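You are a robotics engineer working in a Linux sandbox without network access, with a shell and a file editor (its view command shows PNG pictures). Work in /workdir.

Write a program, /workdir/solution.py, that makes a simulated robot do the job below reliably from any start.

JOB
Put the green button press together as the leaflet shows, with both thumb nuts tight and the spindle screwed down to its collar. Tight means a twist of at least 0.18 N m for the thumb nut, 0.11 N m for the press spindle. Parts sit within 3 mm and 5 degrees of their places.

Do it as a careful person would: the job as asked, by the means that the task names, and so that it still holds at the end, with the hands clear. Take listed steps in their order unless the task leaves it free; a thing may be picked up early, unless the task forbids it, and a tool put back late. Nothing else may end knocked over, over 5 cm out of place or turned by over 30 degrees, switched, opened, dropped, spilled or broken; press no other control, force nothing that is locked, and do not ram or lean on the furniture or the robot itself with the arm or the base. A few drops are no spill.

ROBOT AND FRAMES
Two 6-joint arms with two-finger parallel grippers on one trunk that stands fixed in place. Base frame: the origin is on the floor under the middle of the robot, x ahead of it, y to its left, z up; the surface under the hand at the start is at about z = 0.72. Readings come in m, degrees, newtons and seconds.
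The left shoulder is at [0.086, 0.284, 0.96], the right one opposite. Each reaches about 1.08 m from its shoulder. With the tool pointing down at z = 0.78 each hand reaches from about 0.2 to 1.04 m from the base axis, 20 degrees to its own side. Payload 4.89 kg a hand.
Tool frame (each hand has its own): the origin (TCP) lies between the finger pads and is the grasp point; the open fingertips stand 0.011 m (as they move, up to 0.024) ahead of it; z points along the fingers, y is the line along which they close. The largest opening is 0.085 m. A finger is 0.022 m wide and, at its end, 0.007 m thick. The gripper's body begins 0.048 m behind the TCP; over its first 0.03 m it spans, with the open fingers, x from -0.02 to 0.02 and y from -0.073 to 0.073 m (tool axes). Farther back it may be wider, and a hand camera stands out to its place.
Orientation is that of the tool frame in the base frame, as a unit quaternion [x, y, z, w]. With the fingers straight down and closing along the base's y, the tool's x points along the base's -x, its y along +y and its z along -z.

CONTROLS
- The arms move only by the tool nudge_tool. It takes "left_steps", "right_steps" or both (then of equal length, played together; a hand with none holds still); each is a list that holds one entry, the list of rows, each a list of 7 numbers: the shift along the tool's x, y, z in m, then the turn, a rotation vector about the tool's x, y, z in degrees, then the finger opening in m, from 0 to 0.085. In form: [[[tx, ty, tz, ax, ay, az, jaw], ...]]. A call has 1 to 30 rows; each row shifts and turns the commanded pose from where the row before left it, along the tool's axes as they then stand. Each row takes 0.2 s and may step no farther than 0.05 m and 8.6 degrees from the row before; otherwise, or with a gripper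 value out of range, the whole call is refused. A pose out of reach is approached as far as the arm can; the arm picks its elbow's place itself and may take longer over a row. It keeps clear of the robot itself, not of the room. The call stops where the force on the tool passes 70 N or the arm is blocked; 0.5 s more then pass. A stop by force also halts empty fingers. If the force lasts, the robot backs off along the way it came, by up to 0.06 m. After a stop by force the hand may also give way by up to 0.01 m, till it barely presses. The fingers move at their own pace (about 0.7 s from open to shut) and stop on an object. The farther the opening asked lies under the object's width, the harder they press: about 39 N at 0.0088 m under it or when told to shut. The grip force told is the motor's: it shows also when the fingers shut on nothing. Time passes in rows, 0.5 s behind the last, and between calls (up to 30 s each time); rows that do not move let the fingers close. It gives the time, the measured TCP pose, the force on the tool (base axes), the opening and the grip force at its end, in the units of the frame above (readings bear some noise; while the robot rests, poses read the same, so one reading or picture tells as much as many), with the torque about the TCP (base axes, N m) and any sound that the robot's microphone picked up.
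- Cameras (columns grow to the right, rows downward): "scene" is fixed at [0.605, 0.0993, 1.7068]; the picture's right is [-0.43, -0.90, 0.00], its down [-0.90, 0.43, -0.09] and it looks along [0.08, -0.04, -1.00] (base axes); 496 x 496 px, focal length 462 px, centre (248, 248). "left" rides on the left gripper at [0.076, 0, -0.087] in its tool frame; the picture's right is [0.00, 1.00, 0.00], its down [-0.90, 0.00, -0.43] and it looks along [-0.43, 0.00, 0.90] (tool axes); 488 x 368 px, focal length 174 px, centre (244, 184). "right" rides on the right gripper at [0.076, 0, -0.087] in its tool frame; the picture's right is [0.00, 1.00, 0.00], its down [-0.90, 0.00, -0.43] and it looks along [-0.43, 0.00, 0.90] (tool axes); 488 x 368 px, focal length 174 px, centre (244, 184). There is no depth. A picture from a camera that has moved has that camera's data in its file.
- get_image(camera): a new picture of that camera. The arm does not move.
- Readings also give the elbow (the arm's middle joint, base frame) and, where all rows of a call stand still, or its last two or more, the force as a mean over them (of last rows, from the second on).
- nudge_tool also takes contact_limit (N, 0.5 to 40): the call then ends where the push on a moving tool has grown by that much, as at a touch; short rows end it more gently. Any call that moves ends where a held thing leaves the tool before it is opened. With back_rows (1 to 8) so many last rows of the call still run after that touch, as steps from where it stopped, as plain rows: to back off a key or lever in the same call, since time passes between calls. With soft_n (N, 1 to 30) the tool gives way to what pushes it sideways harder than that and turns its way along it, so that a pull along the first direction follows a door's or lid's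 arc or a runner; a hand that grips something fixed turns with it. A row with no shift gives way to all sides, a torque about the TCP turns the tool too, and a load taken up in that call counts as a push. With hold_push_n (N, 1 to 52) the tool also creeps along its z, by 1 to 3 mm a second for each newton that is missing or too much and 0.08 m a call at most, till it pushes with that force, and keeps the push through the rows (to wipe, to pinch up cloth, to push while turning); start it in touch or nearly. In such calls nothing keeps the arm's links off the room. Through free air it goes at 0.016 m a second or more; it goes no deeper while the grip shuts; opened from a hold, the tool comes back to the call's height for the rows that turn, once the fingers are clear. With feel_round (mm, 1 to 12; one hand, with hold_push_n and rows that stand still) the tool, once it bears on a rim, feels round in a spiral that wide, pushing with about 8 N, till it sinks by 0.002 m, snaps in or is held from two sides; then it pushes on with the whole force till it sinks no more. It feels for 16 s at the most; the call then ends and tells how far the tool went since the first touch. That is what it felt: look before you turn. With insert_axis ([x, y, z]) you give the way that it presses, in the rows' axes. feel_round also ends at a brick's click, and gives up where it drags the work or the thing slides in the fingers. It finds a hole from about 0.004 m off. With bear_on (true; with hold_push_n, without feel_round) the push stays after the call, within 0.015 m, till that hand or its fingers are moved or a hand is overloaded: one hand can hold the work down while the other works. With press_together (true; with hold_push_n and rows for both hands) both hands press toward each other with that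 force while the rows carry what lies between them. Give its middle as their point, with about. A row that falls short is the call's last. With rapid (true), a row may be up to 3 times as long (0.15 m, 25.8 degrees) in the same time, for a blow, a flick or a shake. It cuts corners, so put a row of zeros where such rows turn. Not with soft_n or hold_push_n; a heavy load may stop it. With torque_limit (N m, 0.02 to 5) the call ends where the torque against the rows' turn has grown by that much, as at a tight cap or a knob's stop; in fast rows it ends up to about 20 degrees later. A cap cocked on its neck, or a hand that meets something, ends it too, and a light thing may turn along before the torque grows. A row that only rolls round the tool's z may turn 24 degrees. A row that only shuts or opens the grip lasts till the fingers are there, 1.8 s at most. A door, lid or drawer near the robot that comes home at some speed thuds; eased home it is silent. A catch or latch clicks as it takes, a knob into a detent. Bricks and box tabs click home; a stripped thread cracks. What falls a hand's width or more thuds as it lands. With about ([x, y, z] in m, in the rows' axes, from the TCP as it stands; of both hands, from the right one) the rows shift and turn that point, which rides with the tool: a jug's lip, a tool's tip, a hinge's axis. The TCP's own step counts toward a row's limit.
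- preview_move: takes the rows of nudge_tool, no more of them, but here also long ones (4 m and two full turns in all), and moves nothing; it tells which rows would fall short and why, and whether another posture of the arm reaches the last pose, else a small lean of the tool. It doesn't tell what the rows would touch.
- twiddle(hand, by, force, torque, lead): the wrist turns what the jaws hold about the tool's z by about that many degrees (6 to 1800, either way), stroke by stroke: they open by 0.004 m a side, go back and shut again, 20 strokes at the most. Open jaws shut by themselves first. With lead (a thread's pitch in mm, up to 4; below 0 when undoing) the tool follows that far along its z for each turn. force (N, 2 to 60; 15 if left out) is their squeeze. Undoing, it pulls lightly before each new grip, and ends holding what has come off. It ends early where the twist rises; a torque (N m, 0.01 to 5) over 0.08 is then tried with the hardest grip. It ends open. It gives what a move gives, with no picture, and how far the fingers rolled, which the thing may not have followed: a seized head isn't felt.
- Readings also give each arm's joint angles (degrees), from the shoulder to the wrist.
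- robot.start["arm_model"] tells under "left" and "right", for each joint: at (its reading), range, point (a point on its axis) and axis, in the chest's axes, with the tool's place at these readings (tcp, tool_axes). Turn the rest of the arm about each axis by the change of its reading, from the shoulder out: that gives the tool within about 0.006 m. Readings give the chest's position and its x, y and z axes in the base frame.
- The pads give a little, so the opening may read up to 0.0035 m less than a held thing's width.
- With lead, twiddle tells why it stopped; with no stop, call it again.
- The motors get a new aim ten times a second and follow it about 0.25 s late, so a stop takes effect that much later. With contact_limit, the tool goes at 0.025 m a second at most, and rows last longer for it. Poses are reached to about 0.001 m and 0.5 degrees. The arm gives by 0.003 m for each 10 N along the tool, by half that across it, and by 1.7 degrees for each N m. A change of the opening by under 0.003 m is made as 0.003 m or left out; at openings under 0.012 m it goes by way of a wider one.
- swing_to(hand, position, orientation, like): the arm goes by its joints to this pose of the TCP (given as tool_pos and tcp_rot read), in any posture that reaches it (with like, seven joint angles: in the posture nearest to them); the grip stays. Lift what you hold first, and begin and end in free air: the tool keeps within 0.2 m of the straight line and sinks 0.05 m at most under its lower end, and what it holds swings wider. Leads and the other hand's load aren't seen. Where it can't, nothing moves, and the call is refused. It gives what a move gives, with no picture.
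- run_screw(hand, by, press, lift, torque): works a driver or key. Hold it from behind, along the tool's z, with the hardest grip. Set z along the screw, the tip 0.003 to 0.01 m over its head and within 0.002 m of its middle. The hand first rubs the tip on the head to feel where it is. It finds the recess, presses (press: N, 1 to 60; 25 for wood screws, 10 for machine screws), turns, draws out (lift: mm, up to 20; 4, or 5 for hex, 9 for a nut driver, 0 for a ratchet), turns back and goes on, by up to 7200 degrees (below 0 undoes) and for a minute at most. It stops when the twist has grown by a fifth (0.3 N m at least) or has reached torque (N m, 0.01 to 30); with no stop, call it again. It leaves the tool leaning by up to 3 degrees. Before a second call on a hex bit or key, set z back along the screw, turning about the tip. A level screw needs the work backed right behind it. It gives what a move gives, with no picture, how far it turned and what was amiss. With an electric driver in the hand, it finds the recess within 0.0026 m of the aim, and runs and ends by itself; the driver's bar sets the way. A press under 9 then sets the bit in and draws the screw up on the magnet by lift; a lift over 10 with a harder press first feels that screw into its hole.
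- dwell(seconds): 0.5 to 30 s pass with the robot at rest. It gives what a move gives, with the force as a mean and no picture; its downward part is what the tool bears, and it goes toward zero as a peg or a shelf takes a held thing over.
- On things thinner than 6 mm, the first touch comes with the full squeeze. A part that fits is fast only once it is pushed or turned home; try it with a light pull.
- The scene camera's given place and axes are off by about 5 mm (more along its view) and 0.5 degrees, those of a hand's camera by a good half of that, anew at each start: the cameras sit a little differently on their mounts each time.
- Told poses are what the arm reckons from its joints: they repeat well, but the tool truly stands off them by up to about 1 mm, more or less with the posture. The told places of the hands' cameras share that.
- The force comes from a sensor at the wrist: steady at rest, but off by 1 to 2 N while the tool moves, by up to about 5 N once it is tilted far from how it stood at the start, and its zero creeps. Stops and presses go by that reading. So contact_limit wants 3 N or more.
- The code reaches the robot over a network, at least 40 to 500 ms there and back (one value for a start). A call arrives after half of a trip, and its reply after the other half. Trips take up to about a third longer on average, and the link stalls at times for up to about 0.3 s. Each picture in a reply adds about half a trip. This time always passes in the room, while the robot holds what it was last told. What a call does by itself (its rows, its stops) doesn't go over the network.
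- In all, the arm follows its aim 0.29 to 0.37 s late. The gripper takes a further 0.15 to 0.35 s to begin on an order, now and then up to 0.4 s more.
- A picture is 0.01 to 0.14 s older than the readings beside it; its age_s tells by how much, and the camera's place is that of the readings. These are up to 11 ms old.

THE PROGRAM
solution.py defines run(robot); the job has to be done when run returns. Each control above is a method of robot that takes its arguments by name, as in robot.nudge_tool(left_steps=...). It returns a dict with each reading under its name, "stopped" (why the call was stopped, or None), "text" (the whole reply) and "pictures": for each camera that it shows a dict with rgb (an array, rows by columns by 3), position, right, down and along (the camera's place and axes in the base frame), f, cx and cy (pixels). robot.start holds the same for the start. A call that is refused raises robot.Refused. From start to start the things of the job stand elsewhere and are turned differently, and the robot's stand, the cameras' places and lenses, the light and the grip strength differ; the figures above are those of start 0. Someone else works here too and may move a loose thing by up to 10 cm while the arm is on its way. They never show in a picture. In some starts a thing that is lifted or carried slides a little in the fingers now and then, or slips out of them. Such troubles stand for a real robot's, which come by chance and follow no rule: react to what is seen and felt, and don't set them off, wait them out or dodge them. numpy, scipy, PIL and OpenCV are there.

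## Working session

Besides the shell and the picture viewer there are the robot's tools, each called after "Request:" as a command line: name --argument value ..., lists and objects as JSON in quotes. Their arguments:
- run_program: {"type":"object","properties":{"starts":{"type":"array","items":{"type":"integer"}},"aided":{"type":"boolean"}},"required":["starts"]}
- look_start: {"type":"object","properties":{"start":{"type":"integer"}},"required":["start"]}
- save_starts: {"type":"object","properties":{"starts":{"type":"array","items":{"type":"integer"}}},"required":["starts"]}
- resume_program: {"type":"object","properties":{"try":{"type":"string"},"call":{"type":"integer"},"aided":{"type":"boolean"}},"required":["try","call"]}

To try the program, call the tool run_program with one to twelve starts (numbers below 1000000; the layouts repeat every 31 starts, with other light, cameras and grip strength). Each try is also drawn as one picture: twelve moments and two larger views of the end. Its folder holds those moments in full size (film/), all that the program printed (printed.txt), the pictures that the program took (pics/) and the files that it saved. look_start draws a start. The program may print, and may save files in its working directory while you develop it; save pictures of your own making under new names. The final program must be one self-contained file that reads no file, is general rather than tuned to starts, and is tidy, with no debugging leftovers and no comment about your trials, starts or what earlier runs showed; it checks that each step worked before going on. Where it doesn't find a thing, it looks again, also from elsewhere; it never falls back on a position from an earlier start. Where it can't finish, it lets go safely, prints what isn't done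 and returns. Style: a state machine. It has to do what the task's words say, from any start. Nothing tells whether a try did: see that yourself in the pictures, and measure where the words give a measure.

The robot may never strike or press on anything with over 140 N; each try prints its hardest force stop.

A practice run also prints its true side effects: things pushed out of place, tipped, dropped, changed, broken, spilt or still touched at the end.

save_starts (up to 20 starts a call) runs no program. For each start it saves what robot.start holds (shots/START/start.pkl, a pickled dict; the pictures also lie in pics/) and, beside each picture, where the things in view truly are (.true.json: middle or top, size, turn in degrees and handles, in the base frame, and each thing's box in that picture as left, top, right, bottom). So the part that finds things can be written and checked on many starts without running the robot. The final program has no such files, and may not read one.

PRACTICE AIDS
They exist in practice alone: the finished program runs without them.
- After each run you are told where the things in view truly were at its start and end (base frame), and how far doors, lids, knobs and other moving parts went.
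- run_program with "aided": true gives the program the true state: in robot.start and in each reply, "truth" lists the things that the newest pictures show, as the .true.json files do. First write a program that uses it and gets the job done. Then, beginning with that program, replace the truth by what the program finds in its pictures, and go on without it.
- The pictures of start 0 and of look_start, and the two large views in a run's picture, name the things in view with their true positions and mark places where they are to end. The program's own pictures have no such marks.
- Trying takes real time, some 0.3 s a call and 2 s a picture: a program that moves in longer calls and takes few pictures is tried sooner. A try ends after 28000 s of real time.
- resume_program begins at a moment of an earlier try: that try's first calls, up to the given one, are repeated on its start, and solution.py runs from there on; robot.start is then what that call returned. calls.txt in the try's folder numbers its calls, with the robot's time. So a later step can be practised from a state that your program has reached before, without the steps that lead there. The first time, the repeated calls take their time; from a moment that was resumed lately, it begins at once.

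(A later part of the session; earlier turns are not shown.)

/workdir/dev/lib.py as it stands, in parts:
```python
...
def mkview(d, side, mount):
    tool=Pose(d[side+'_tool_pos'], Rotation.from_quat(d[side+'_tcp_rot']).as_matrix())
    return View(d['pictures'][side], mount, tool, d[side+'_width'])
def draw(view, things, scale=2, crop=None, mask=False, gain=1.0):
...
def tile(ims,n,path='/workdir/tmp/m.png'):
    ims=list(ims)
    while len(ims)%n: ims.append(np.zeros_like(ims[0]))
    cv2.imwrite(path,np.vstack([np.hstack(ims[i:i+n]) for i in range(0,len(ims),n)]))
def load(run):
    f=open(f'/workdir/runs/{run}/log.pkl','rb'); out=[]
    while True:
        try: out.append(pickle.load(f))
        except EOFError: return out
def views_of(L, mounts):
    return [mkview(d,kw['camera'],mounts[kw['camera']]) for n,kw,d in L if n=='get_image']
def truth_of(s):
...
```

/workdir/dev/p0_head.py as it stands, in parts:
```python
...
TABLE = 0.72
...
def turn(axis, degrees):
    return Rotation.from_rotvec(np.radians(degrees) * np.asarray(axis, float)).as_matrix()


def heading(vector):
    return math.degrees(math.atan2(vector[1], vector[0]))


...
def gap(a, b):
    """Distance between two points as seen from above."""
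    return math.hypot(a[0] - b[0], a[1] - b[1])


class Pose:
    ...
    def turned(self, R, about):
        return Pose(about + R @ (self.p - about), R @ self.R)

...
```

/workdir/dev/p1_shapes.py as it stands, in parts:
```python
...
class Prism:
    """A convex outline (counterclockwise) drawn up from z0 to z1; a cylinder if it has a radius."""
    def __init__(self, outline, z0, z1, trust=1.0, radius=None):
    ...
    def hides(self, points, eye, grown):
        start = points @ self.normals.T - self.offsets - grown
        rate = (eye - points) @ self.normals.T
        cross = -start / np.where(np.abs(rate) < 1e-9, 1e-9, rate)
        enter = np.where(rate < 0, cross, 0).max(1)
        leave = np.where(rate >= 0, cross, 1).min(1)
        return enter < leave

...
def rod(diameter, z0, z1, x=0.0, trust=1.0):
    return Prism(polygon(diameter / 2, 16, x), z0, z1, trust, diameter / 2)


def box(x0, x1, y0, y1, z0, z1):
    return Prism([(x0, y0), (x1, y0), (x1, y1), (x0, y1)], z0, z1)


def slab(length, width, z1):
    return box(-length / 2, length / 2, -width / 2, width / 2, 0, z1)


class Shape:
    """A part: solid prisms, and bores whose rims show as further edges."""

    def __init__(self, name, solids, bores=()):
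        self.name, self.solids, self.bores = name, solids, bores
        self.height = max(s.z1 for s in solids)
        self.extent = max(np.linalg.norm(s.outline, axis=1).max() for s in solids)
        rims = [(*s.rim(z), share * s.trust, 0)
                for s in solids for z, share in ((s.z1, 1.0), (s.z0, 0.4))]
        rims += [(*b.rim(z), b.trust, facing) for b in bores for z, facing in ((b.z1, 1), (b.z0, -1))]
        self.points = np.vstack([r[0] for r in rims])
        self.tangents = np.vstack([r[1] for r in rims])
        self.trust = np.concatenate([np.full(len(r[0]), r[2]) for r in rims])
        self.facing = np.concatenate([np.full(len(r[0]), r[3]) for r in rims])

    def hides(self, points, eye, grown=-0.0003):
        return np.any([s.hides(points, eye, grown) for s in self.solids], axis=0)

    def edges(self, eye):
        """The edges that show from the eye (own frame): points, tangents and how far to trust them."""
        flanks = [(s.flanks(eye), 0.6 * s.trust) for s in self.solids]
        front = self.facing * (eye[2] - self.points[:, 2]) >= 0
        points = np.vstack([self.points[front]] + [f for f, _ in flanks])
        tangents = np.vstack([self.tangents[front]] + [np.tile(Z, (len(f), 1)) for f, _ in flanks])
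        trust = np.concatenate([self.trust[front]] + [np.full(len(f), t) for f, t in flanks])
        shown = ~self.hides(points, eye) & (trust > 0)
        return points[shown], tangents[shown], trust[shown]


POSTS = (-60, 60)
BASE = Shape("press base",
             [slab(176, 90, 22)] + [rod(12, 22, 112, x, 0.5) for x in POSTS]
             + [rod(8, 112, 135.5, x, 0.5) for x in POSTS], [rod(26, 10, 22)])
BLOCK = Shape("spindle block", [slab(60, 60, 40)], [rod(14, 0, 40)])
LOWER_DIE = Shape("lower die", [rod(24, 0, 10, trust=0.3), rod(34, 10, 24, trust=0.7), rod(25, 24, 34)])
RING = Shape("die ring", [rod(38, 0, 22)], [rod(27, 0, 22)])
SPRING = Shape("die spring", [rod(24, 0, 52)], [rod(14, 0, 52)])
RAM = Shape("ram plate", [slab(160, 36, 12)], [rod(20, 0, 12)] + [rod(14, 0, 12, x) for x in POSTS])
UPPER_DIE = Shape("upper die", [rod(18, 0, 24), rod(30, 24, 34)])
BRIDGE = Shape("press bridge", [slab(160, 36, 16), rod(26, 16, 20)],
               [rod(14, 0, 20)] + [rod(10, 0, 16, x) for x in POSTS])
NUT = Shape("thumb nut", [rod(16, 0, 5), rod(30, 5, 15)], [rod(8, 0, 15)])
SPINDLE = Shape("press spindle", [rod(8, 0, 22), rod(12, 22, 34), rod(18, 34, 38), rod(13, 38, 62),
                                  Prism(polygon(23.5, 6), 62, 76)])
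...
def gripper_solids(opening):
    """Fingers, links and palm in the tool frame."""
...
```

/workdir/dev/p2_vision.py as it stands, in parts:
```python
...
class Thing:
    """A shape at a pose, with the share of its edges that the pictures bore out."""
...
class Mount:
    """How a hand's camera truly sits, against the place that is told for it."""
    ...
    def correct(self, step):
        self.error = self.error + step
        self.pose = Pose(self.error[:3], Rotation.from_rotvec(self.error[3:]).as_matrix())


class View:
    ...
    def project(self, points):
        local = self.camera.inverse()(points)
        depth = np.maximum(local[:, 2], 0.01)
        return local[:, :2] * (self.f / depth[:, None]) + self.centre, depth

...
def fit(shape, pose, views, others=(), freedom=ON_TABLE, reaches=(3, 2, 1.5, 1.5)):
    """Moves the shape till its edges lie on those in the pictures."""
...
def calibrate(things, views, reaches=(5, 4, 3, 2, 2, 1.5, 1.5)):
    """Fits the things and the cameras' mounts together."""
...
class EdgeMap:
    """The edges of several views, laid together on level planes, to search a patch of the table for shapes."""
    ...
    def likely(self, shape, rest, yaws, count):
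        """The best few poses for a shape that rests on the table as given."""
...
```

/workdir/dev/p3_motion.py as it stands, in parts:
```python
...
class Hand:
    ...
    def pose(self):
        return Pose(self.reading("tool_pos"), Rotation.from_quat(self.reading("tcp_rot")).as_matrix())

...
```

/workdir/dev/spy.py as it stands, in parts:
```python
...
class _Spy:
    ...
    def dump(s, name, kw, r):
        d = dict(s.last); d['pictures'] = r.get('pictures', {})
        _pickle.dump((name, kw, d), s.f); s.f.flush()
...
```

```bash
cd /workdir/dev; cat > /workdir/tmp/a1.py <<'EOF'
exec(open('/workdir/dev/lib.py').read())
for s in (0,1,13,21,23,28):
    L=load(f'011_start{s}')
    M={'left':Mount(),'right':Mount()}
    V=[mkview(L[0][2],h,M[h]) for h in M]+views_of(L,M)
    t=time.time()
    b=max((fit(BASE,p,V[:4]) for p in EdgeMap(V[:4],(0.78,0),0.25,blur=1.5).likely(BASE,Pose(),range(0,180,5),6)),key=lambda t:t.match)
    m0=b.match
    calibrate([b],V[4:12])
    b2=fit(BASE,b.pose,V[4:12])
    print(s,len(V),round(m0,2),round(b2.match,2),b.pose.p*1000,round(heading(b.pose.R[:,0]),2),round(time.time()-t,2))
    for h in M: print('   ',h,M[h].error[:3]*1000,np.degrees(M[h].error[3:]))
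    for t in truth_of(s):
        if 'base' in t['name']: print('   ',t)
    if s==28: tile([draw(v,[b],1) for v in V[:12]],4)
EOF
python3 /workdir/tmp/a1.py
```

```text
0 16 0.64 0.74 [785.31  74.47 720.  ] 90.04 0.6
    left [-0.36 -1.88 -4.41] [ 0.12  0.33 -0.24]
    right [ 4.86 -0.24  6.57] [ 0.    0.17 -0.04]
    {'name': 'press base', 'centre': [0.785, 0.075, 0.788], 'size': [0.176, 0.09, 0.136], 'yaw': -90.0, 'tilt': 0, 'foot_top_z': [0.72, 0.855], 'box': [275, 209, 355, 261]}
1 12 0.49 0.76 [735.27  25.56 720.  ] 90.11 0.53
    left [-4.8  -0.15 -1.82] [ 0.1   0.12 -0.19]
    right [ 1.66  0.48 -0.79] [-0.08  0.07  0.09]
    {'name': 'press base', 'centre': [0.735, 0.025, 0.788], 'size': [0.176, 0.09, 0.136], 'yaw': -90.0, 'tilt': 0, 'foot_top_z': [0.72, 0.855], 'box': [310, 175, 439, 235]}
13 12 0.7 0.8 [855.82  43.05 720.  ] 135.1 0.62
    left [ 0.29  2.06 -3.52] [0.44 0.12 0.01]
    right [ 2.23 -1.19  4.98] [0.23 0.16 0.24]
    {'name': 'press base', 'centre': [0.856, 0.043, 0.788], 'size': [0.176, 0.09, 0.136], 'yaw': -45.0, 'tilt': 0, 'foot_top_z': [0.72, 0.855], 'box': [299, 177, 399, 231]}
21 12 0.63 0.81 [834.81  24.14 720.  ] 90.05 0.52
    left [-1.16  1.3  -1.88] [-0.06 -0.22  0.1 ]
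    right [-1.24  1.7  -6.63] [-0.05 -0.17 -0.1 ]
23 12 0.69 0.78 [835.28 124.03 720.  ] 89.94 0.61
    left [-1.07  1.47  2.09] [-0.24  0.15 -0.2 ]
    right [-0.38  1.37  0.18] [ 0.03 -0.04  0.15]
    {'name': 'press base', 'centre': [0.835, 0.125, 0.788], 'size': [0.176, 0.09, 0.136], 'yaw': -90.0, 'tilt': 0, 'foot_top_z': [0.72, 0.855], 'box': [287, 215, 351, 264]}
28 12 0.5 0.76 [934.4   25.41 720.  ] 90.09 0.61
    left [-0.16  1.27  0.86] [-0.35 -0.08 -0.25]
    right [-0.13  1.64  3.9 ] [ 0.24  0.02 -0.01]
```

View /workdir/tmp/m.png

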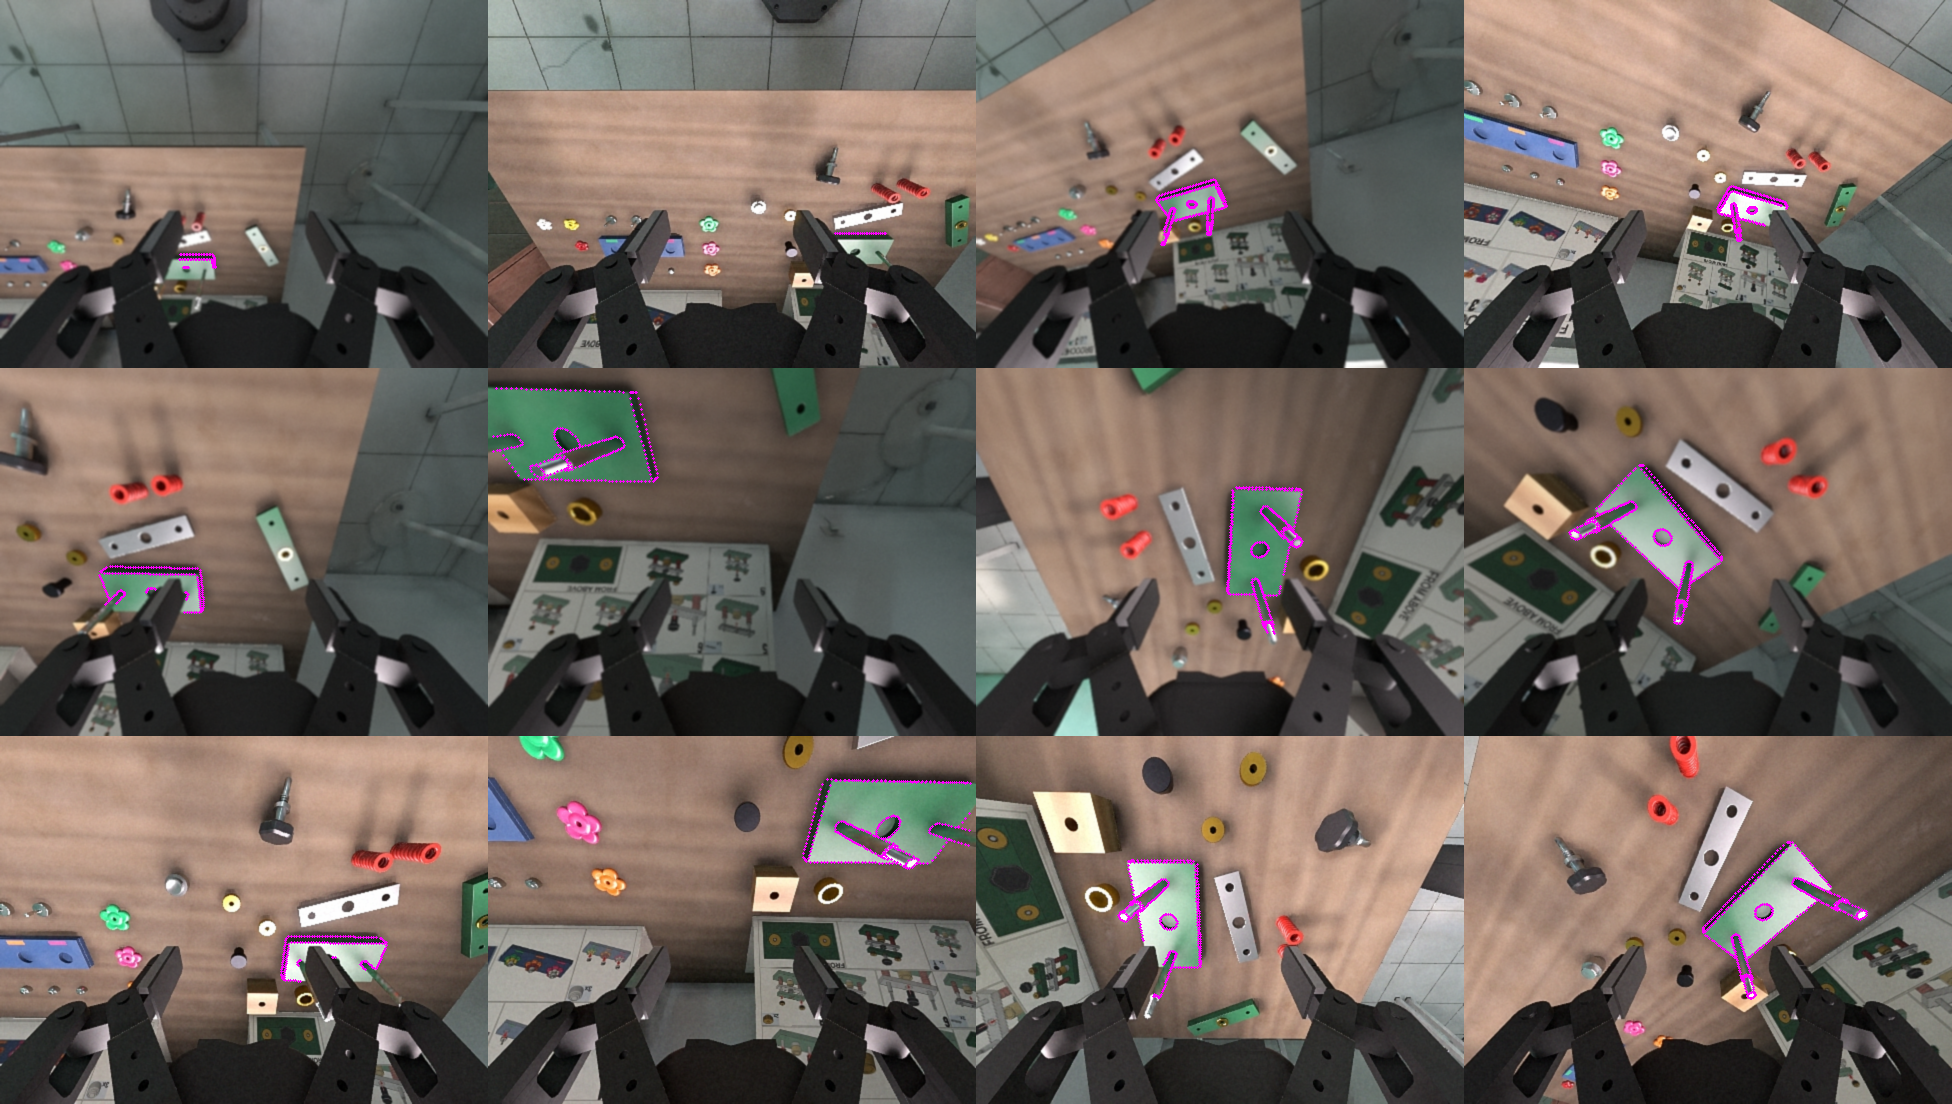

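```bash
cd /workdir/dev
cat > /workdir/tmp/a2.py <<'EOF'
exec(open('/workdir/dev/lib.py').read())
L=load('011_start0')
M={'left':Mount(),'right':Mount()}
M['left'].correct(np.r_[np.array([-0.36,-1.88,-4.41])/1000,np.radians([0.12,0.33,-0.24])])
ims=[]
extra=[box(-38,38,-38,38,-160,-90), box(55,100,-25,25,-125,-85), box(-45,45,-45,45,-300,-160)]
for n,kw,d in [l for l in L if l[0]=='get_image'][-4:]:
    v=mkview(d,'left',M['left'])
    im=draw(v,[],2,gain=1.6)
    T=Pose(d['right_tool_pos'], Rotation.from_quat(d['right_tcp_rot']).as_matrix())
    for s in gripper_solids(d['right_width'])+extra:
        px=v.project(T(s.corners))[0]
        h=cv2.convexHull(np.int32((px+0.5)*2))
        cv2.polylines(im,[h],True,(0,255,255),1)
    ims.append(im[:560,130:830])
tile(ims,2)
EOF
python3 /workdir/tmp/a2.py; python3 - <<'EOF'
import cv2,numpy as np
ims=[cv2.resize(cv2.imread(f'/workdir/shots/{k}/pics/000_right.png'),(244,184),interpolation=cv2.INTER_AREA) for k in range(24)]
cv2.imwrite('/workdir/tmp/m2.png',np.vstack([np.hstack(ims[i:i+6]) for i in range(0,24,6)]))
EOF
```

```text
(no output)
```

View /workdir/tmp/m.png

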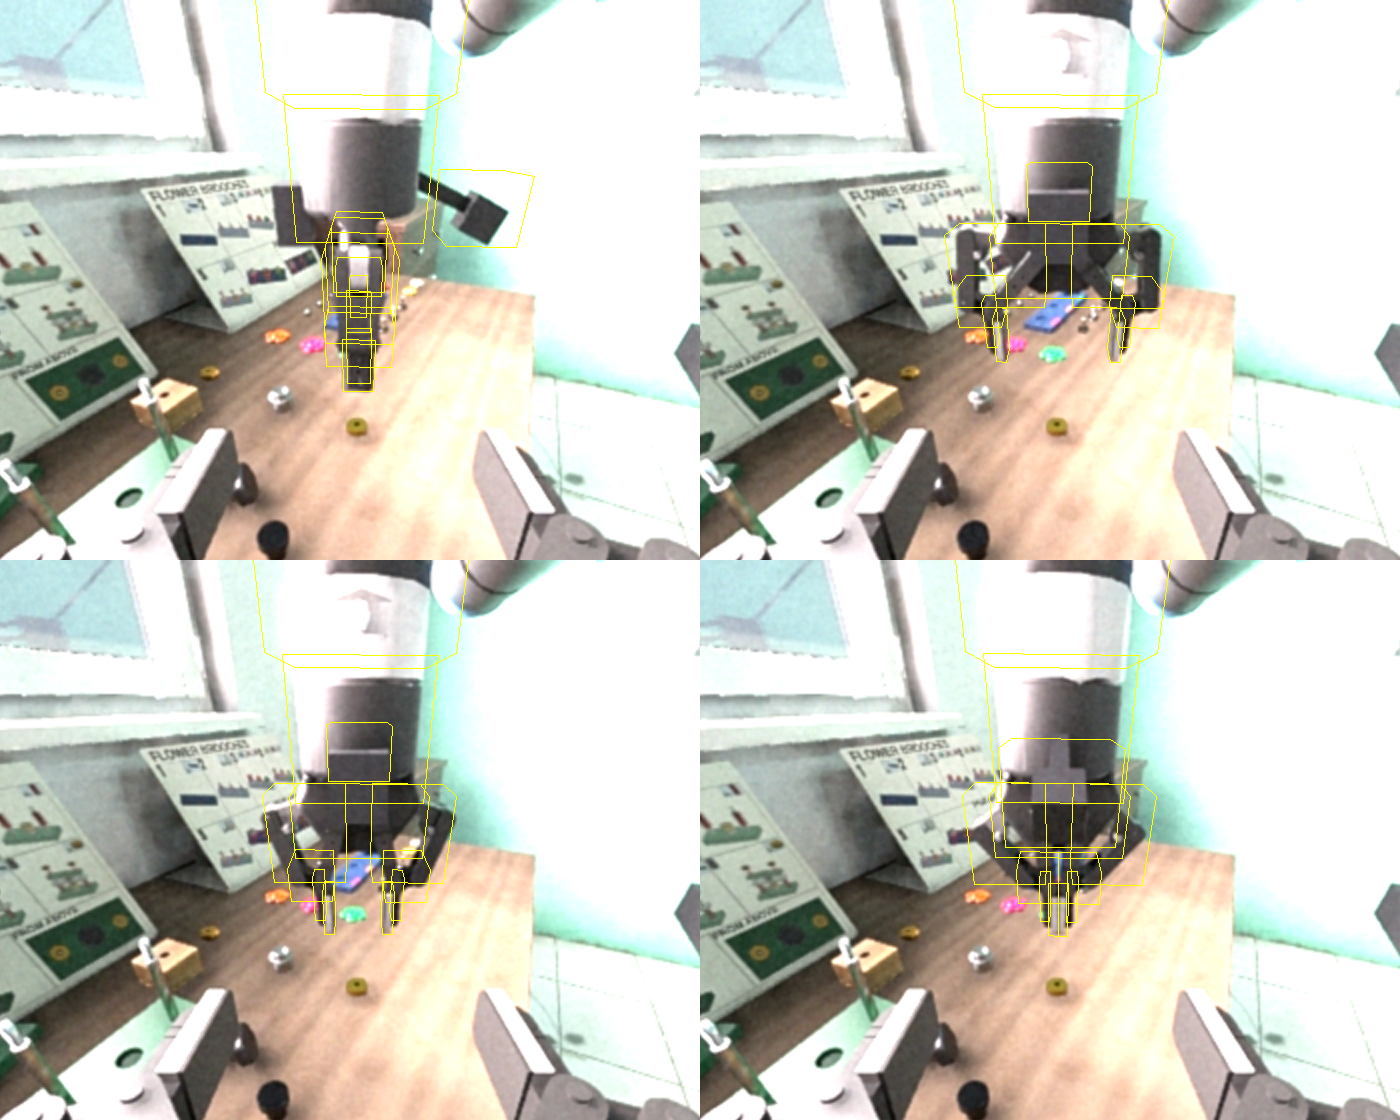

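View /workdir/tmp/m2.png

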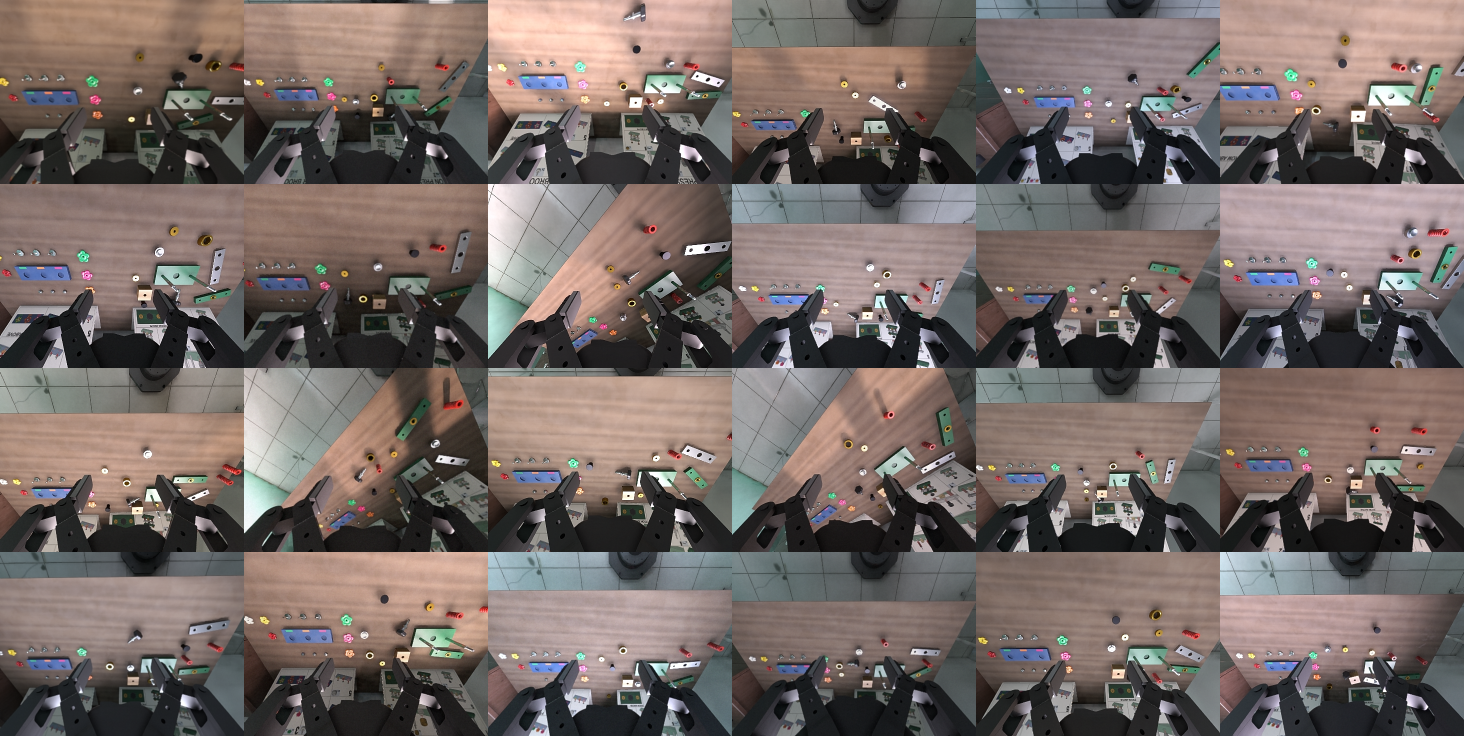

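```bash
cd /workdir/dev; cat > /workdir/tmp/a3.py <<'EOF'
exec(open('/workdir/dev/lib.py').read())
LY=Pose((0,0,0.0),turn(Y,-72))
def rest_on(shape,R):
    low=min((s.corners@R.T)[:,2].min() for s in shape.solids)
    c=R@(0,0,shape.height/2)
    return Pose((-c[0],-c[1],-low),R)
SP=rest_on(SPINDLE,turn(Y,-72)@turn(Z,30))
out={}
for s in (0,1,13,21,23,28):
    L=load(f'011_start{s}')
    M={'left':Mount(),'right':Mount()}
    V=([mkview(L[0][2],h,M[h]) for h in M]+views_of(L,M))[:12]
    b=max((fit(BASE,p,V[:4]) for p in EdgeMap(V[:4],(0.78,0),0.25,blur=1.5).likely(BASE,Pose(),range(0,180,5),6)),key=lambda t:t.match)
    calibrate([b],V[4:12])
    t0=time.time()
    E=EdgeMap(V[2:],b.pose.p,0.4)
    T=truth_of(s); found=[b]
    print('start',s)
    for sh,rest,yaws in ((BLOCK,Pose(),range(0,90,5)),(RAM,Pose(),range(0,180,3)),(BRIDGE,Pose(),range(0,180,3)),(SPINDLE,SP,range(0,360,10)),(RING,Pose(),[0]),(SPRING,Pose(),[0]),(LOWER_DIE,Pose(),[0]),(UPPER_DIE,Pose(),[0]),(NUT,Pose(),[0])):
        c=sorted((fit(sh,p,V[2:],[b]) for p in E.likely(sh,rest,yaws,6)),key=lambda t:-t.match)
        txt=''
        for t in c[:4]:
            m=t.pose((0,0,sh.height/2)); n=min(T,key=lambda q:gap(q['centre'],m)); d=gap(n['centre'],m)
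            txt+=f"  {t.match:.2f} {n['name'][-9:] if d<0.02 else '?':9s}{d*1000:4.0f}"
        print(f'  {sh.name:14s}',txt)
        found+=c[:2 if sh in (NUT,SPRING) else 1]
    print(time.time()-t0)
    out[s]=([(m.error) for m in M.values()],[(t.shape.name,t.pose.p,t.pose.R) for t in found])
pickle.dump(out,open('/workdir/tmp/found.pkl','wb'))
EOF
python3 /workdir/tmp/a3.py
```

```text
start 0
  spindle block    0.76 dle block   1  0.27 ?          23  0.26 dle block  13  0.25 ?          25
  ram plate        0.75 ram plate   0  0.54 ss bridge   2  0.44 ram plate  14  0.42 ?          57
  press bridge     0.79 ss bridge   0  0.47 ram plate   1  0.38 ?          25  0.36 ?          25
  press spindle    0.31 s spindle   1  0.21 ?         124  0.19 ?         110  0.16 ram plate  16
  die ring         0.62 die ring    0  0.33 ss bridge   2  0.29 thumb nut   7  0.24 lower die   5
  die spring       0.70 ie spring   0  0.66 ie spring   0  0.21 ?         124  0.21 ?         140
  lower die        0.45 lower die   0  0.33 upper die   2  0.30 die ring    2  0.26 ss bridge   8
  upper die        0.64 upper die   1  0.29 lower die   2  0.24 die ring    4  0.24 ?         155
  thumb nut        0.74 thumb nut   1  0.61 thumb nut   1  0.43 ss bridge   5  0.32 die ring    3
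6.096019744873047
start 1
  spindle block    0.83 dle block   1  0.28 ?          23  0.26 ?          25  0.25 ?          25
  ram plate        0.77 ram plate   1  0.51 ss bridge   4  0.44 ram plate  14  0.33 ?          58
  press bridge     0.76 ss bridge   1  0.40 ram plate   4  0.36 ?          25  0.34 ?          25
  press spindle    0.37 s spindle   3  0.22 ?         106  0.13 ss bridge  18  0.13 ?          45
  die ring         0.71 die ring    1  0.31 ss bridge   2  0.29 lower die   4  0.23 thumb nut   5
  die spring       0.72 ie spring   1  0.69 ie spring   1  0.29 ?         275  0.22 ?         124
  lower die        0.53 lower die   1  0.39 die ring    5  0.31 upper die   3  0.28 ss bridge   7
  upper die        0.61 upper die   2  0.38 lower die   2  0.38 die ring    4  0.25 ?         100
  thumb nut        0.66 thumb nut   1  0.64 thumb nut   1  0.44 ss bridge   5  0.36 die ring    5
4.90996241569519
start 13
  spindle block    0.85 ?          74  0.34 ?          87  0.31 ?          60  0.29 ?         252
  ram plate        0.84 ram plate   1  0.47 ram plate  14  0.46 ram plate  13  0.43 ss bridge   1
  press bridge     0.76 ss bridge   1  0.47 ram plate   3  0.30 ram plate  11  0.29 ram plate  17
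  press spindle    0.43 s spindle   1  0.26 ?         285  0.22 ?         169  0.17 ?          37
  die ring         0.72 die ring    1  0.36 lower die   3  0.29 thumb nut   3  0.29 ss bridge   2
  die spring       0.68 ie spring   1  0.65 ie spring   1  0.23 ?         198  0.22 ?         240
  lower die        0.65 lower die   0  0.40 upper die   3  0.30 die ring    2  0.26 thumb nut   7
  upper die        0.70 upper die   0  0.42 lower die   4  0.25 ?         252  0.24 ?         155
  thumb nut        0.82 thumb nut   1  0.71 thumb nut   0  0.38 die ring    2  0.36 ss bridge   3
4.771625518798828
start 21
  spindle block    0.80 ?         102  0.29 ?          78  0.25 ?         106  0.24 ?         126
  ram plate        0.79 ram plate   1  0.52 ss bridge   2  0.44 ram plate  12  0.43 ram plate  14
  press bridge     0.78 ss bridge   1  0.46 ram plate   4  0.36 ?          26  0.35 ?          24
  press spindle    0.22 ?         197  0.20 ?         210  0.15 ?          48  0.14 ss bridge  20
  die ring         0.76 die ring    0  0.32 ss bridge   3  0.32 thumb nut   7  0.28 lower die   3
  die spring       0.74 ie spring   0  0.71 ie spring   0  0.26 ?         210  0.23 ?         155
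  lower die        0.55 lower die   0  0.45 die ring    5  0.38 upper die   2  0.25 ss bridge   9
  upper die        0.74 upper die   0  0.40 die ring    7  0.40 lower die   3  0.27 thumb nut  12
  thumb nut        0.85 thumb nut   1  0.72 thumb nut   1  0.41 ss bridge   3  0.41 die ring    3
4.9006476402282715
start 23
  spindle block    0.78 ?          55  0.30 ?          51  0.28 ?          61  0.28 ?          42
  ram plate        0.77 ram plate   1  0.55 ss bridge   3  0.42 ram plate  14  0.42 ram plate  14
  press bridge     0.79 ss bridge   1  0.52 ram plate   2  0.37 ?          24  0.32 ram plate  13
  press spindle    0.19 ?         132  0.17 ?          42  0.16 ?          40  0.15 ?          47
  die ring         0.66 die ring    0  0.33 ss bridge   2  0.19 thumb nut   6  0.18 thumb nut   1
  die spring       0.73 ie spring   1  0.63 ie spring   1  0.21 ?         147  0.20 ?         108
  lower die        0.46 lower die   1  0.44 die ring    9  0.35 upper die   2  0.30 ss bridge   7
  upper die        0.66 upper die   1  0.49 die ring    9  0.23 ?         105  0.22 ss bridge  13
  thumb nut        0.70 thumb nut   1  0.66 thumb nut   1  0.47 die ring   10  0.47 ss bridge   4
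5.004150390625
start 28
  spindle block    0.80 ?          95  0.30 ?          95  0.29 ?          90  0.23 ?          71
  ram plate        0.76 ram plate   1  0.47 ss bridge   2  0.38 ?          26  0.38 ?          27
  press bridge     0.72 ss bridge   1  0.49 ram plate   1  0.32 ?          63  0.29 ?          25
  press spindle    0.40 s spindle   1  0.17 ?         193  0.14 ?          26  0.13 ?          40
  die ring         0.74 die ring    1  0.34 ss bridge   2  0.23 er button   7  0.22 upper die   6
  die spring       0.61 ie spring   1  0.60 ie spring   0  0.22 ?          80  0.22 ?         110
  lower die        0.50 lower die   0  0.39 upper die   2  0.35 die ring    8  0.35 ss bridge   8
  upper die        0.67 upper die   1  0.38 lower die   3  0.34 die ring    8  0.24 ss bridge   7
  thumb nut        0.68 thumb nut   1  0.67 thumb nut   1  0.38 ss bridge   3  0.37 die ring    3
4.38152551651001
```

```bash
cd /workdir/dev; cat > /workdir/tmp/a4.py <<'EOF'
exec(open('/workdir/dev/lib.py').read())
F=pickle.load(open('/workdir/tmp/found.pkl','rb'))
M={'left':Mount(),'right':Mount()}
for m,e in zip(M.values(),F[0][0]): m.correct(e)
L=pickle.load(open('/workdir/runs/010_start0/log.pkl','rb'))
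sp=[Thing(SPINDLE,Pose(p,R)) for n,p,R in F[0][1] if n=='press spindle'][0]
ims=[];ims2=[]
V=[mkview(d,cam,M[cam]) for tag,cam,d in L[-4:]]
sp=fit(SPINDLE,sp.pose,V); print(sp.match,[ (t,c) for t,c,d in L[-4:]])
for v in V:
    ims.append(draw(v,[],4,(sp.pose((0,0,0.04)),200),gain=1.5)); ims2.append(draw(v,[sp],4,(sp.pose((0,0,0.04)),200),gain=1.5))
tile(ims+ims2,4)
EOF
python3 /workdir/tmp/a4.py
```

```text
0.24930233801782917 [('spindle', 'right'), ('spindle', 'right'), ('spindle', 'right'), ('spindle', 'right')]
```

View /workdir/tmp/m.png

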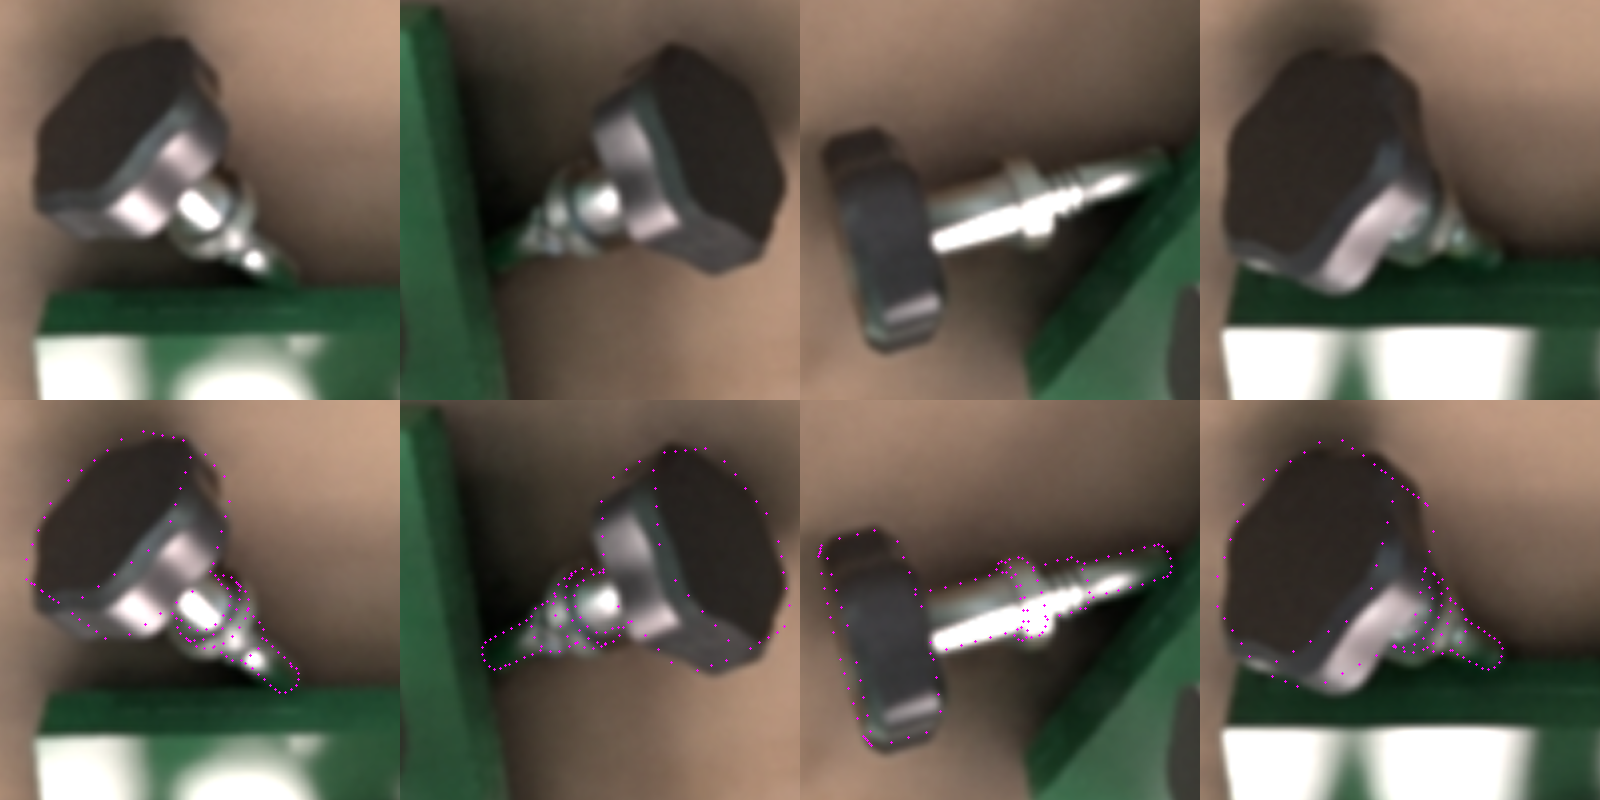

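```bash
cd /workdir/dev; cat > /workdir/tmp/a5.py <<'EOF'
exec(open('/workdir/dev/lib.py').read())
F=pickle.load(open('/workdir/tmp/found.pkl','rb'))
D={}
for s in F:
    L=load(f'011_start{s}')
    M={'left':Mount(),'right':Mount()}
    for m,e in zip(M.values(),F[s][0]): m.correct(e)
    V=views_of(L,M)[2:10]
    D[s]=(V,F[s][1],M)
def lobes(R,a):
    ang=np.radians([60*k+d for k in range(6) for d in (-a,a)]); return np.c_[R*np.cos(ang),R*np.sin(ang)]
def rest_on(shape,R):
    low=min((s.corners@R.T)[:,2].min() for s in shape.solids); c=R@(0,0,shape.height/2)
    return Pose((-c[0],-c[1],-low),R)
mk={
'press base':(lambda L,W,H,d,pd,sd,px:Shape('',[slab(L,W,H)]+[rod(pd,22,112,x,.5) for x in (-px,px)]+[rod(sd,112,135.5,x,.5) for x in (-px,px)],[rod(d,10,H)]),[176,90,22,26,12,8,60]),
'spindle block':(lambda W,H,d:Shape('',[slab(W,W,H)],[rod(d,0,H)]),[60,40,14]),
'lower die':(lambda a,b,c,h1,h2,h3:Shape('',[rod(a,0,h1,trust=.3),rod(b,h1,h2,trust=.7),rod(c,h2,h3)]),[24,34,25,10,24,34]),
'die ring':(lambda a,b,h:Shape('',[rod(a,0,h)],[rod(b,0,h)]),[38,27,22]),
'die spring':(lambda a,b,h:Shape('',[rod(a,0,h)],[rod(b,0,h)]),[24,14,52]),
'ram plate':(lambda L,W,H,a,b:Shape('',[slab(L,W,H)],[rod(a,0,H)]+[rod(b,0,H,x) for x in POSTS]),[160,36,12,20,14]),
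'upper die':(lambda a,b,h1,h2:Shape('',[rod(a,0,h1),rod(b,h1,h2)]),[18,30,24,34]),
'press bridge':(lambda L,W,H,d,h,a,b:Shape('',[slab(L,W,H),rod(d,H,h)],[rod(a,0,h)]+[rod(b,0,H,x) for x in POSTS]),[160,36,16,26,20,14,10]),
'thumb nut':(lambda a,b,h1,h2,c:Shape('',[rod(a,0,h1),rod(b,h1,h2)],[rod(c,0,h2)]),[16,30,5,15,8]),
'press spindle':(lambda a,b,c,d,z1,z2,z3,z4,z5,R,w,tilt:Shape('',[rod(a,0,z1),rod(b,z1,z2),rod(c,z2,z3),rod(d,z3,z4),Prism(lobes(R,w),z4,z5)]),[8,12,18,13,22,34,38,62,76,22.5,8,72]),
}
import sys
for name in sys.argv[1:]:
    name=[n for n in mk if name in n][0]; f,p=mk[name]; p=np.array(p,float)
    cases=[(D[s][0],Pose(q,R)) for s in D for n,q,R in D[s][1] if n==name and not (name=='press spindle' and s in (21,23))]
    if name=='press spindle':
        L=pickle.load(open('/workdir/runs/010_start0/log.pkl','rb'))
        cases+=[([mkview(d,cam,D[0][2][cam]) for tag,cam,d in L[-4:]],cases[0][1])]*2
    else: cases=cases[:6]
    def score(p):
        sh=f(*p); tot=0
        for V,pose in cases:
            if name=='press spindle':
                c=pose((0,0,0.038)); pose=Pose((c[0],c[1],TABLE),turn(Z,heading(-pose.R[:,2])))@rest_on(sh,turn(Y,-p[-1])@turn(Z,30))
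            tot+=fit(sh,pose,V,reaches=(3,2,1.5) if name=='press spindle' else (1.5,1.5)).match
        return tot/len(cases)
    best=s0=score(p)
    for step in (1,0.5):
        for it in range(3):
            ch=False
            for i in range(len(p)):
                for d in (step,-step):
                    q=p.copy(); q[i]+=d; sc=score(q)
                    if sc>best+0.0015: best,p,ch=sc,q,True; break
            if not ch: break
    print(name,round(s0,3),round(best,3),p,flush=True)
EOF
(timeout 560 python3 /workdir/tmp/a5.py 'press spindle' 'lower' 'block' & timeout 560 python3 /workdir/tmp/a5.py base 'die ring' spring ram upper bridge nut; wait)
```

```text
press base 0.778 0.783 [176.   90.   22.   26.   11.5   7.   60. ]
die ring 0.675 0.754 [38. 25. 21.]
press spindle 0.329 0.384 [ 8.  11.  21.  13.  22.  34.  39.  61.  76.  21.5  8.  72. ]
die spring 0.689 0.73 [23.5 12.5 52. ]
lower die 0.535 0.552 [24. 34. 24. 10. 24. 33.]
spindle block 0.806 0.829 [60.5 40.  13. ]
ram plate 0.767 0.826 [160.5  36.5  11.5  20.   12. ]
upper die 0.656 0.705 [18.  29.5 23.  33. ]
press bridge 0.764 0.807 [160.   36.   16.   25.5  20.   13.    8. ]
thumb nut 0.674 0.749 [16. 29.  6. 15.  7.]
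```

```bash
cd /workdir/dev; cat > /workdir/tmp/a6.py <<'EOF'
exec(open('/workdir/dev/lib.py').read())
F=pickle.load(open('/workdir/tmp/found.pkl','rb'))
ims=[]
for s in (21,23):
    L=load(f'011_start{s}')
    M={'left':Mount(),'right':Mount()}
    for m,e in zip(M.values(),F[s][0]): m.correct(e)
    V=views_of(L,M)[:10]
    print([t for t in truth_of(s) if t['name']=='press spindle'])
    ims+=[draw(V[k],[],1) for k in (1,6,7,8)]
tile(ims,4)
EOF
python3 /workdir/tmp/a6.py
```

```text
[{'name': 'press spindle', 'centre': [0.78, -0.202, 0.736], 'size': [0.047, 0.047, 0.076], 'yaw': -71.0, 'tilt': 72, 'foot_top_z': [0.702, 0.77], 'box': [229, 214, 255, 231]}]
[{'name': 'press spindle', 'centre': [0.916, -0.077, 0.736], 'size': [0.047, 0.047, 0.076], 'yaw': -58.0, 'tilt': 72, 'foot_top_z': [0.695, 0.777], 'box': [245, 238, 260, 256]}]
```

View /workdir/tmp/m.png

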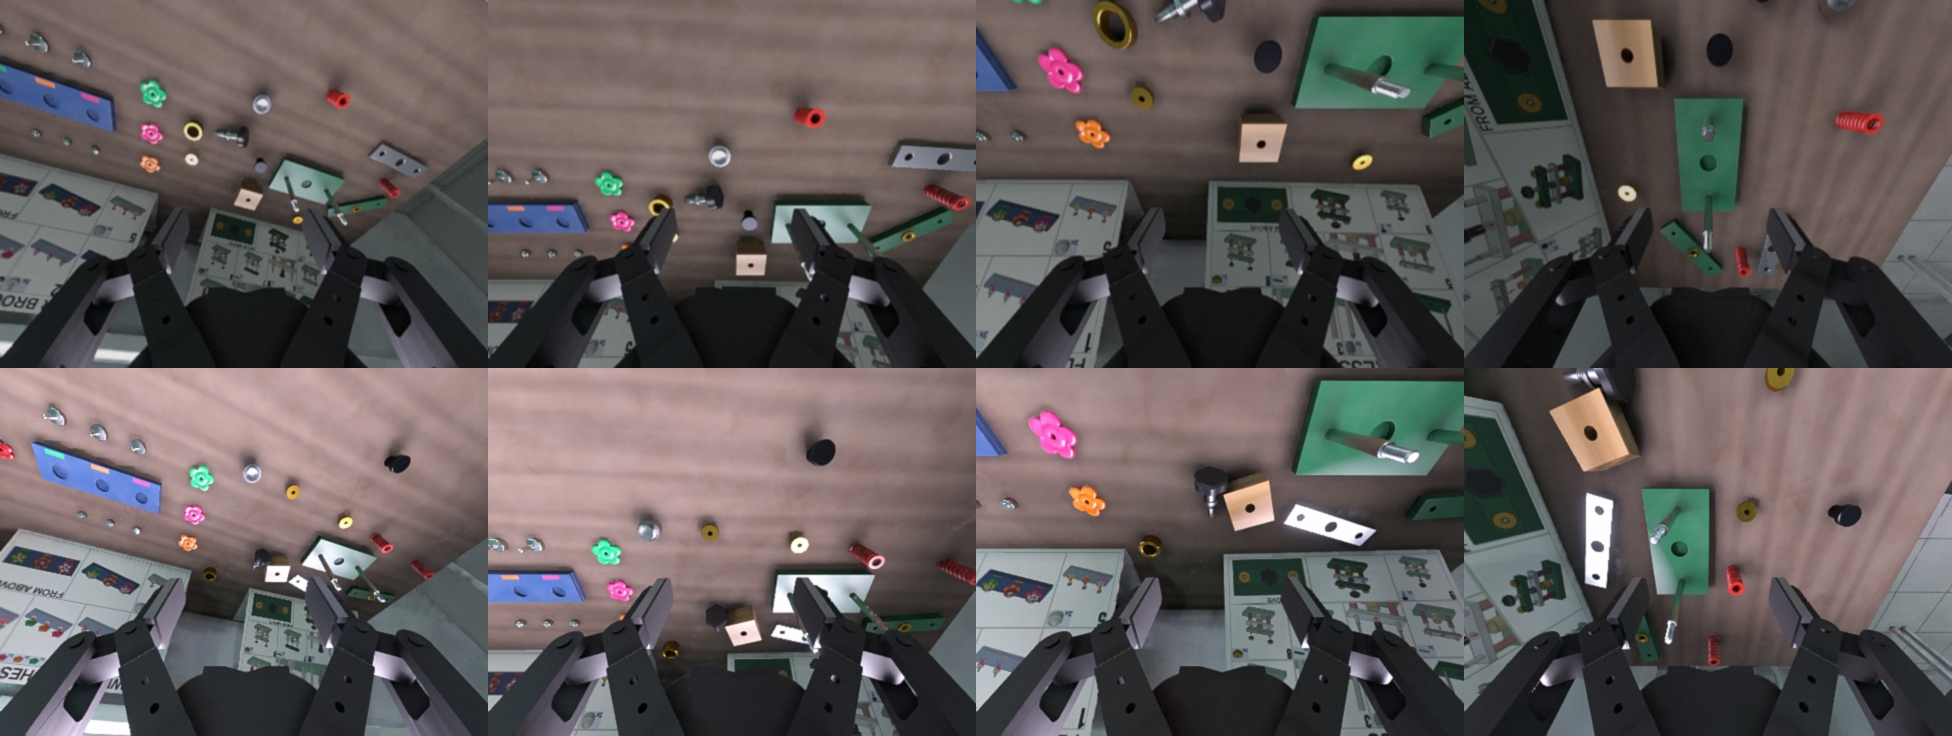

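```bash
cd /workdir/dev; python3 - <<'EOF'
import re
s=open('p1_shapes.py').read()
s=s.replace('''    def __init__(self, name, solids, bores=()):
        self.name, self.solids, self.bores = name, solids, bores''','''    def __init__(self, name, solids, bores=(), inner=1.0):
        self.name, self.solids, self.bores, self.inner = name, solids, bores, inner''')
s=s.replace('''        shown = ~self.hides(points, eye) & (trust > 0)
''','''        if self.inner < 1:
            trust = trust * np.where(self.hides(points, 2 * points - eye), self.inner, 1)
        shown = ~self.hides(points, eye)
''')
open('p1_shapes.py','w').write(s)
EOF
cat > /workdir/tmp/a7.py <<'EOF'
exec(open('/workdir/tmp/a5.py').read().split('mk={')[0])
def f(a,b,c,d,z1,z2,z3,z4,z5,R,w): return Shape('',[rod(a,0,z1),rod(b,z1,z2),rod(c,z2,z3),rod(d,z3,z4),Prism(lobes(R,w),z4,z5)],inner=0.1)
p=np.array([8,11,21,13,22,34,39,61,76,22.5,8],float)
cases=[]
for s in D:
    t=[t for t in truth_of(s) if t['name']=='press spindle'][0]
    cases.append((D[s][0],t))
L=pickle.load(open('/workdir/runs/010_start0/log.pkl','rb'))
cases+=[([mkview(d,cam,D[0][2][cam]) for tag,cam,d in L[-4:]],cases[0][1])]*2
def pose(t,roll):
    R=turn(Z,t['yaw']+90)@turn(Y,-72)@turn(Z,roll); return Pose(np.array(t['centre'])-R@(0,0,0.038),R)
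for V,t in cases[:-1]:
    print([round(fit(f(*p),pose(t,r),V,reaches=(3,2,1.5)).match,2) for r in range(0,60,10)], [round(fit(f(*p),pose(t,r).turned(turn(Z,180),np.array(t['centre'])),V,reaches=(3,2,1.5)).match,2) for r in (0,30)])
EOF
python3 /workdir/tmp/a7.py
```

```text
[np.float64(0.14), np.float64(0.14), np.float64(0.14), np.float64(0.14), np.float64(0.14), np.float64(0.15)] [np.float64(0.12), np.float64(0.1)]
[np.float64(0.14), np.float64(0.15), np.float64(0.15), np.float64(0.15), np.float64(0.15), np.float64(0.16)] [np.float64(0.13), np.float64(0.13)]
[np.float64(0.07), np.float64(0.07), np.float64(0.09), np.float64(0.06), np.float64(0.06), np.float64(0.08)] [np.float64(0.07), np.float64(0.06)]
[np.float64(0.08), np.float64(0.08), np.float64(0.09), np.float64(0.08), np.float64(0.08), np.float64(0.09)] [np.float64(0.08), np.float64(0.08)]
[np.float64(0.11), np.float64(0.11), np.float64(0.11), np.float64(0.11), np.float64(0.1), np.float64(0.11)] [np.float64(0.1), np.float64(0.1)]
[np.float64(0.13), np.float64(0.11), np.float64(0.12), np.float64(0.12), np.float64(0.12), np.float64(0.12)] [np.float64(0.1), np.float64(0.11)]
[np.float64(0.14), np.float64(0.15), np.float64(0.15), np.float64(0.14), np.float64(0.13), np.float64(0.14)] [np.float64(0.08), np.float64(0.08)]
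```

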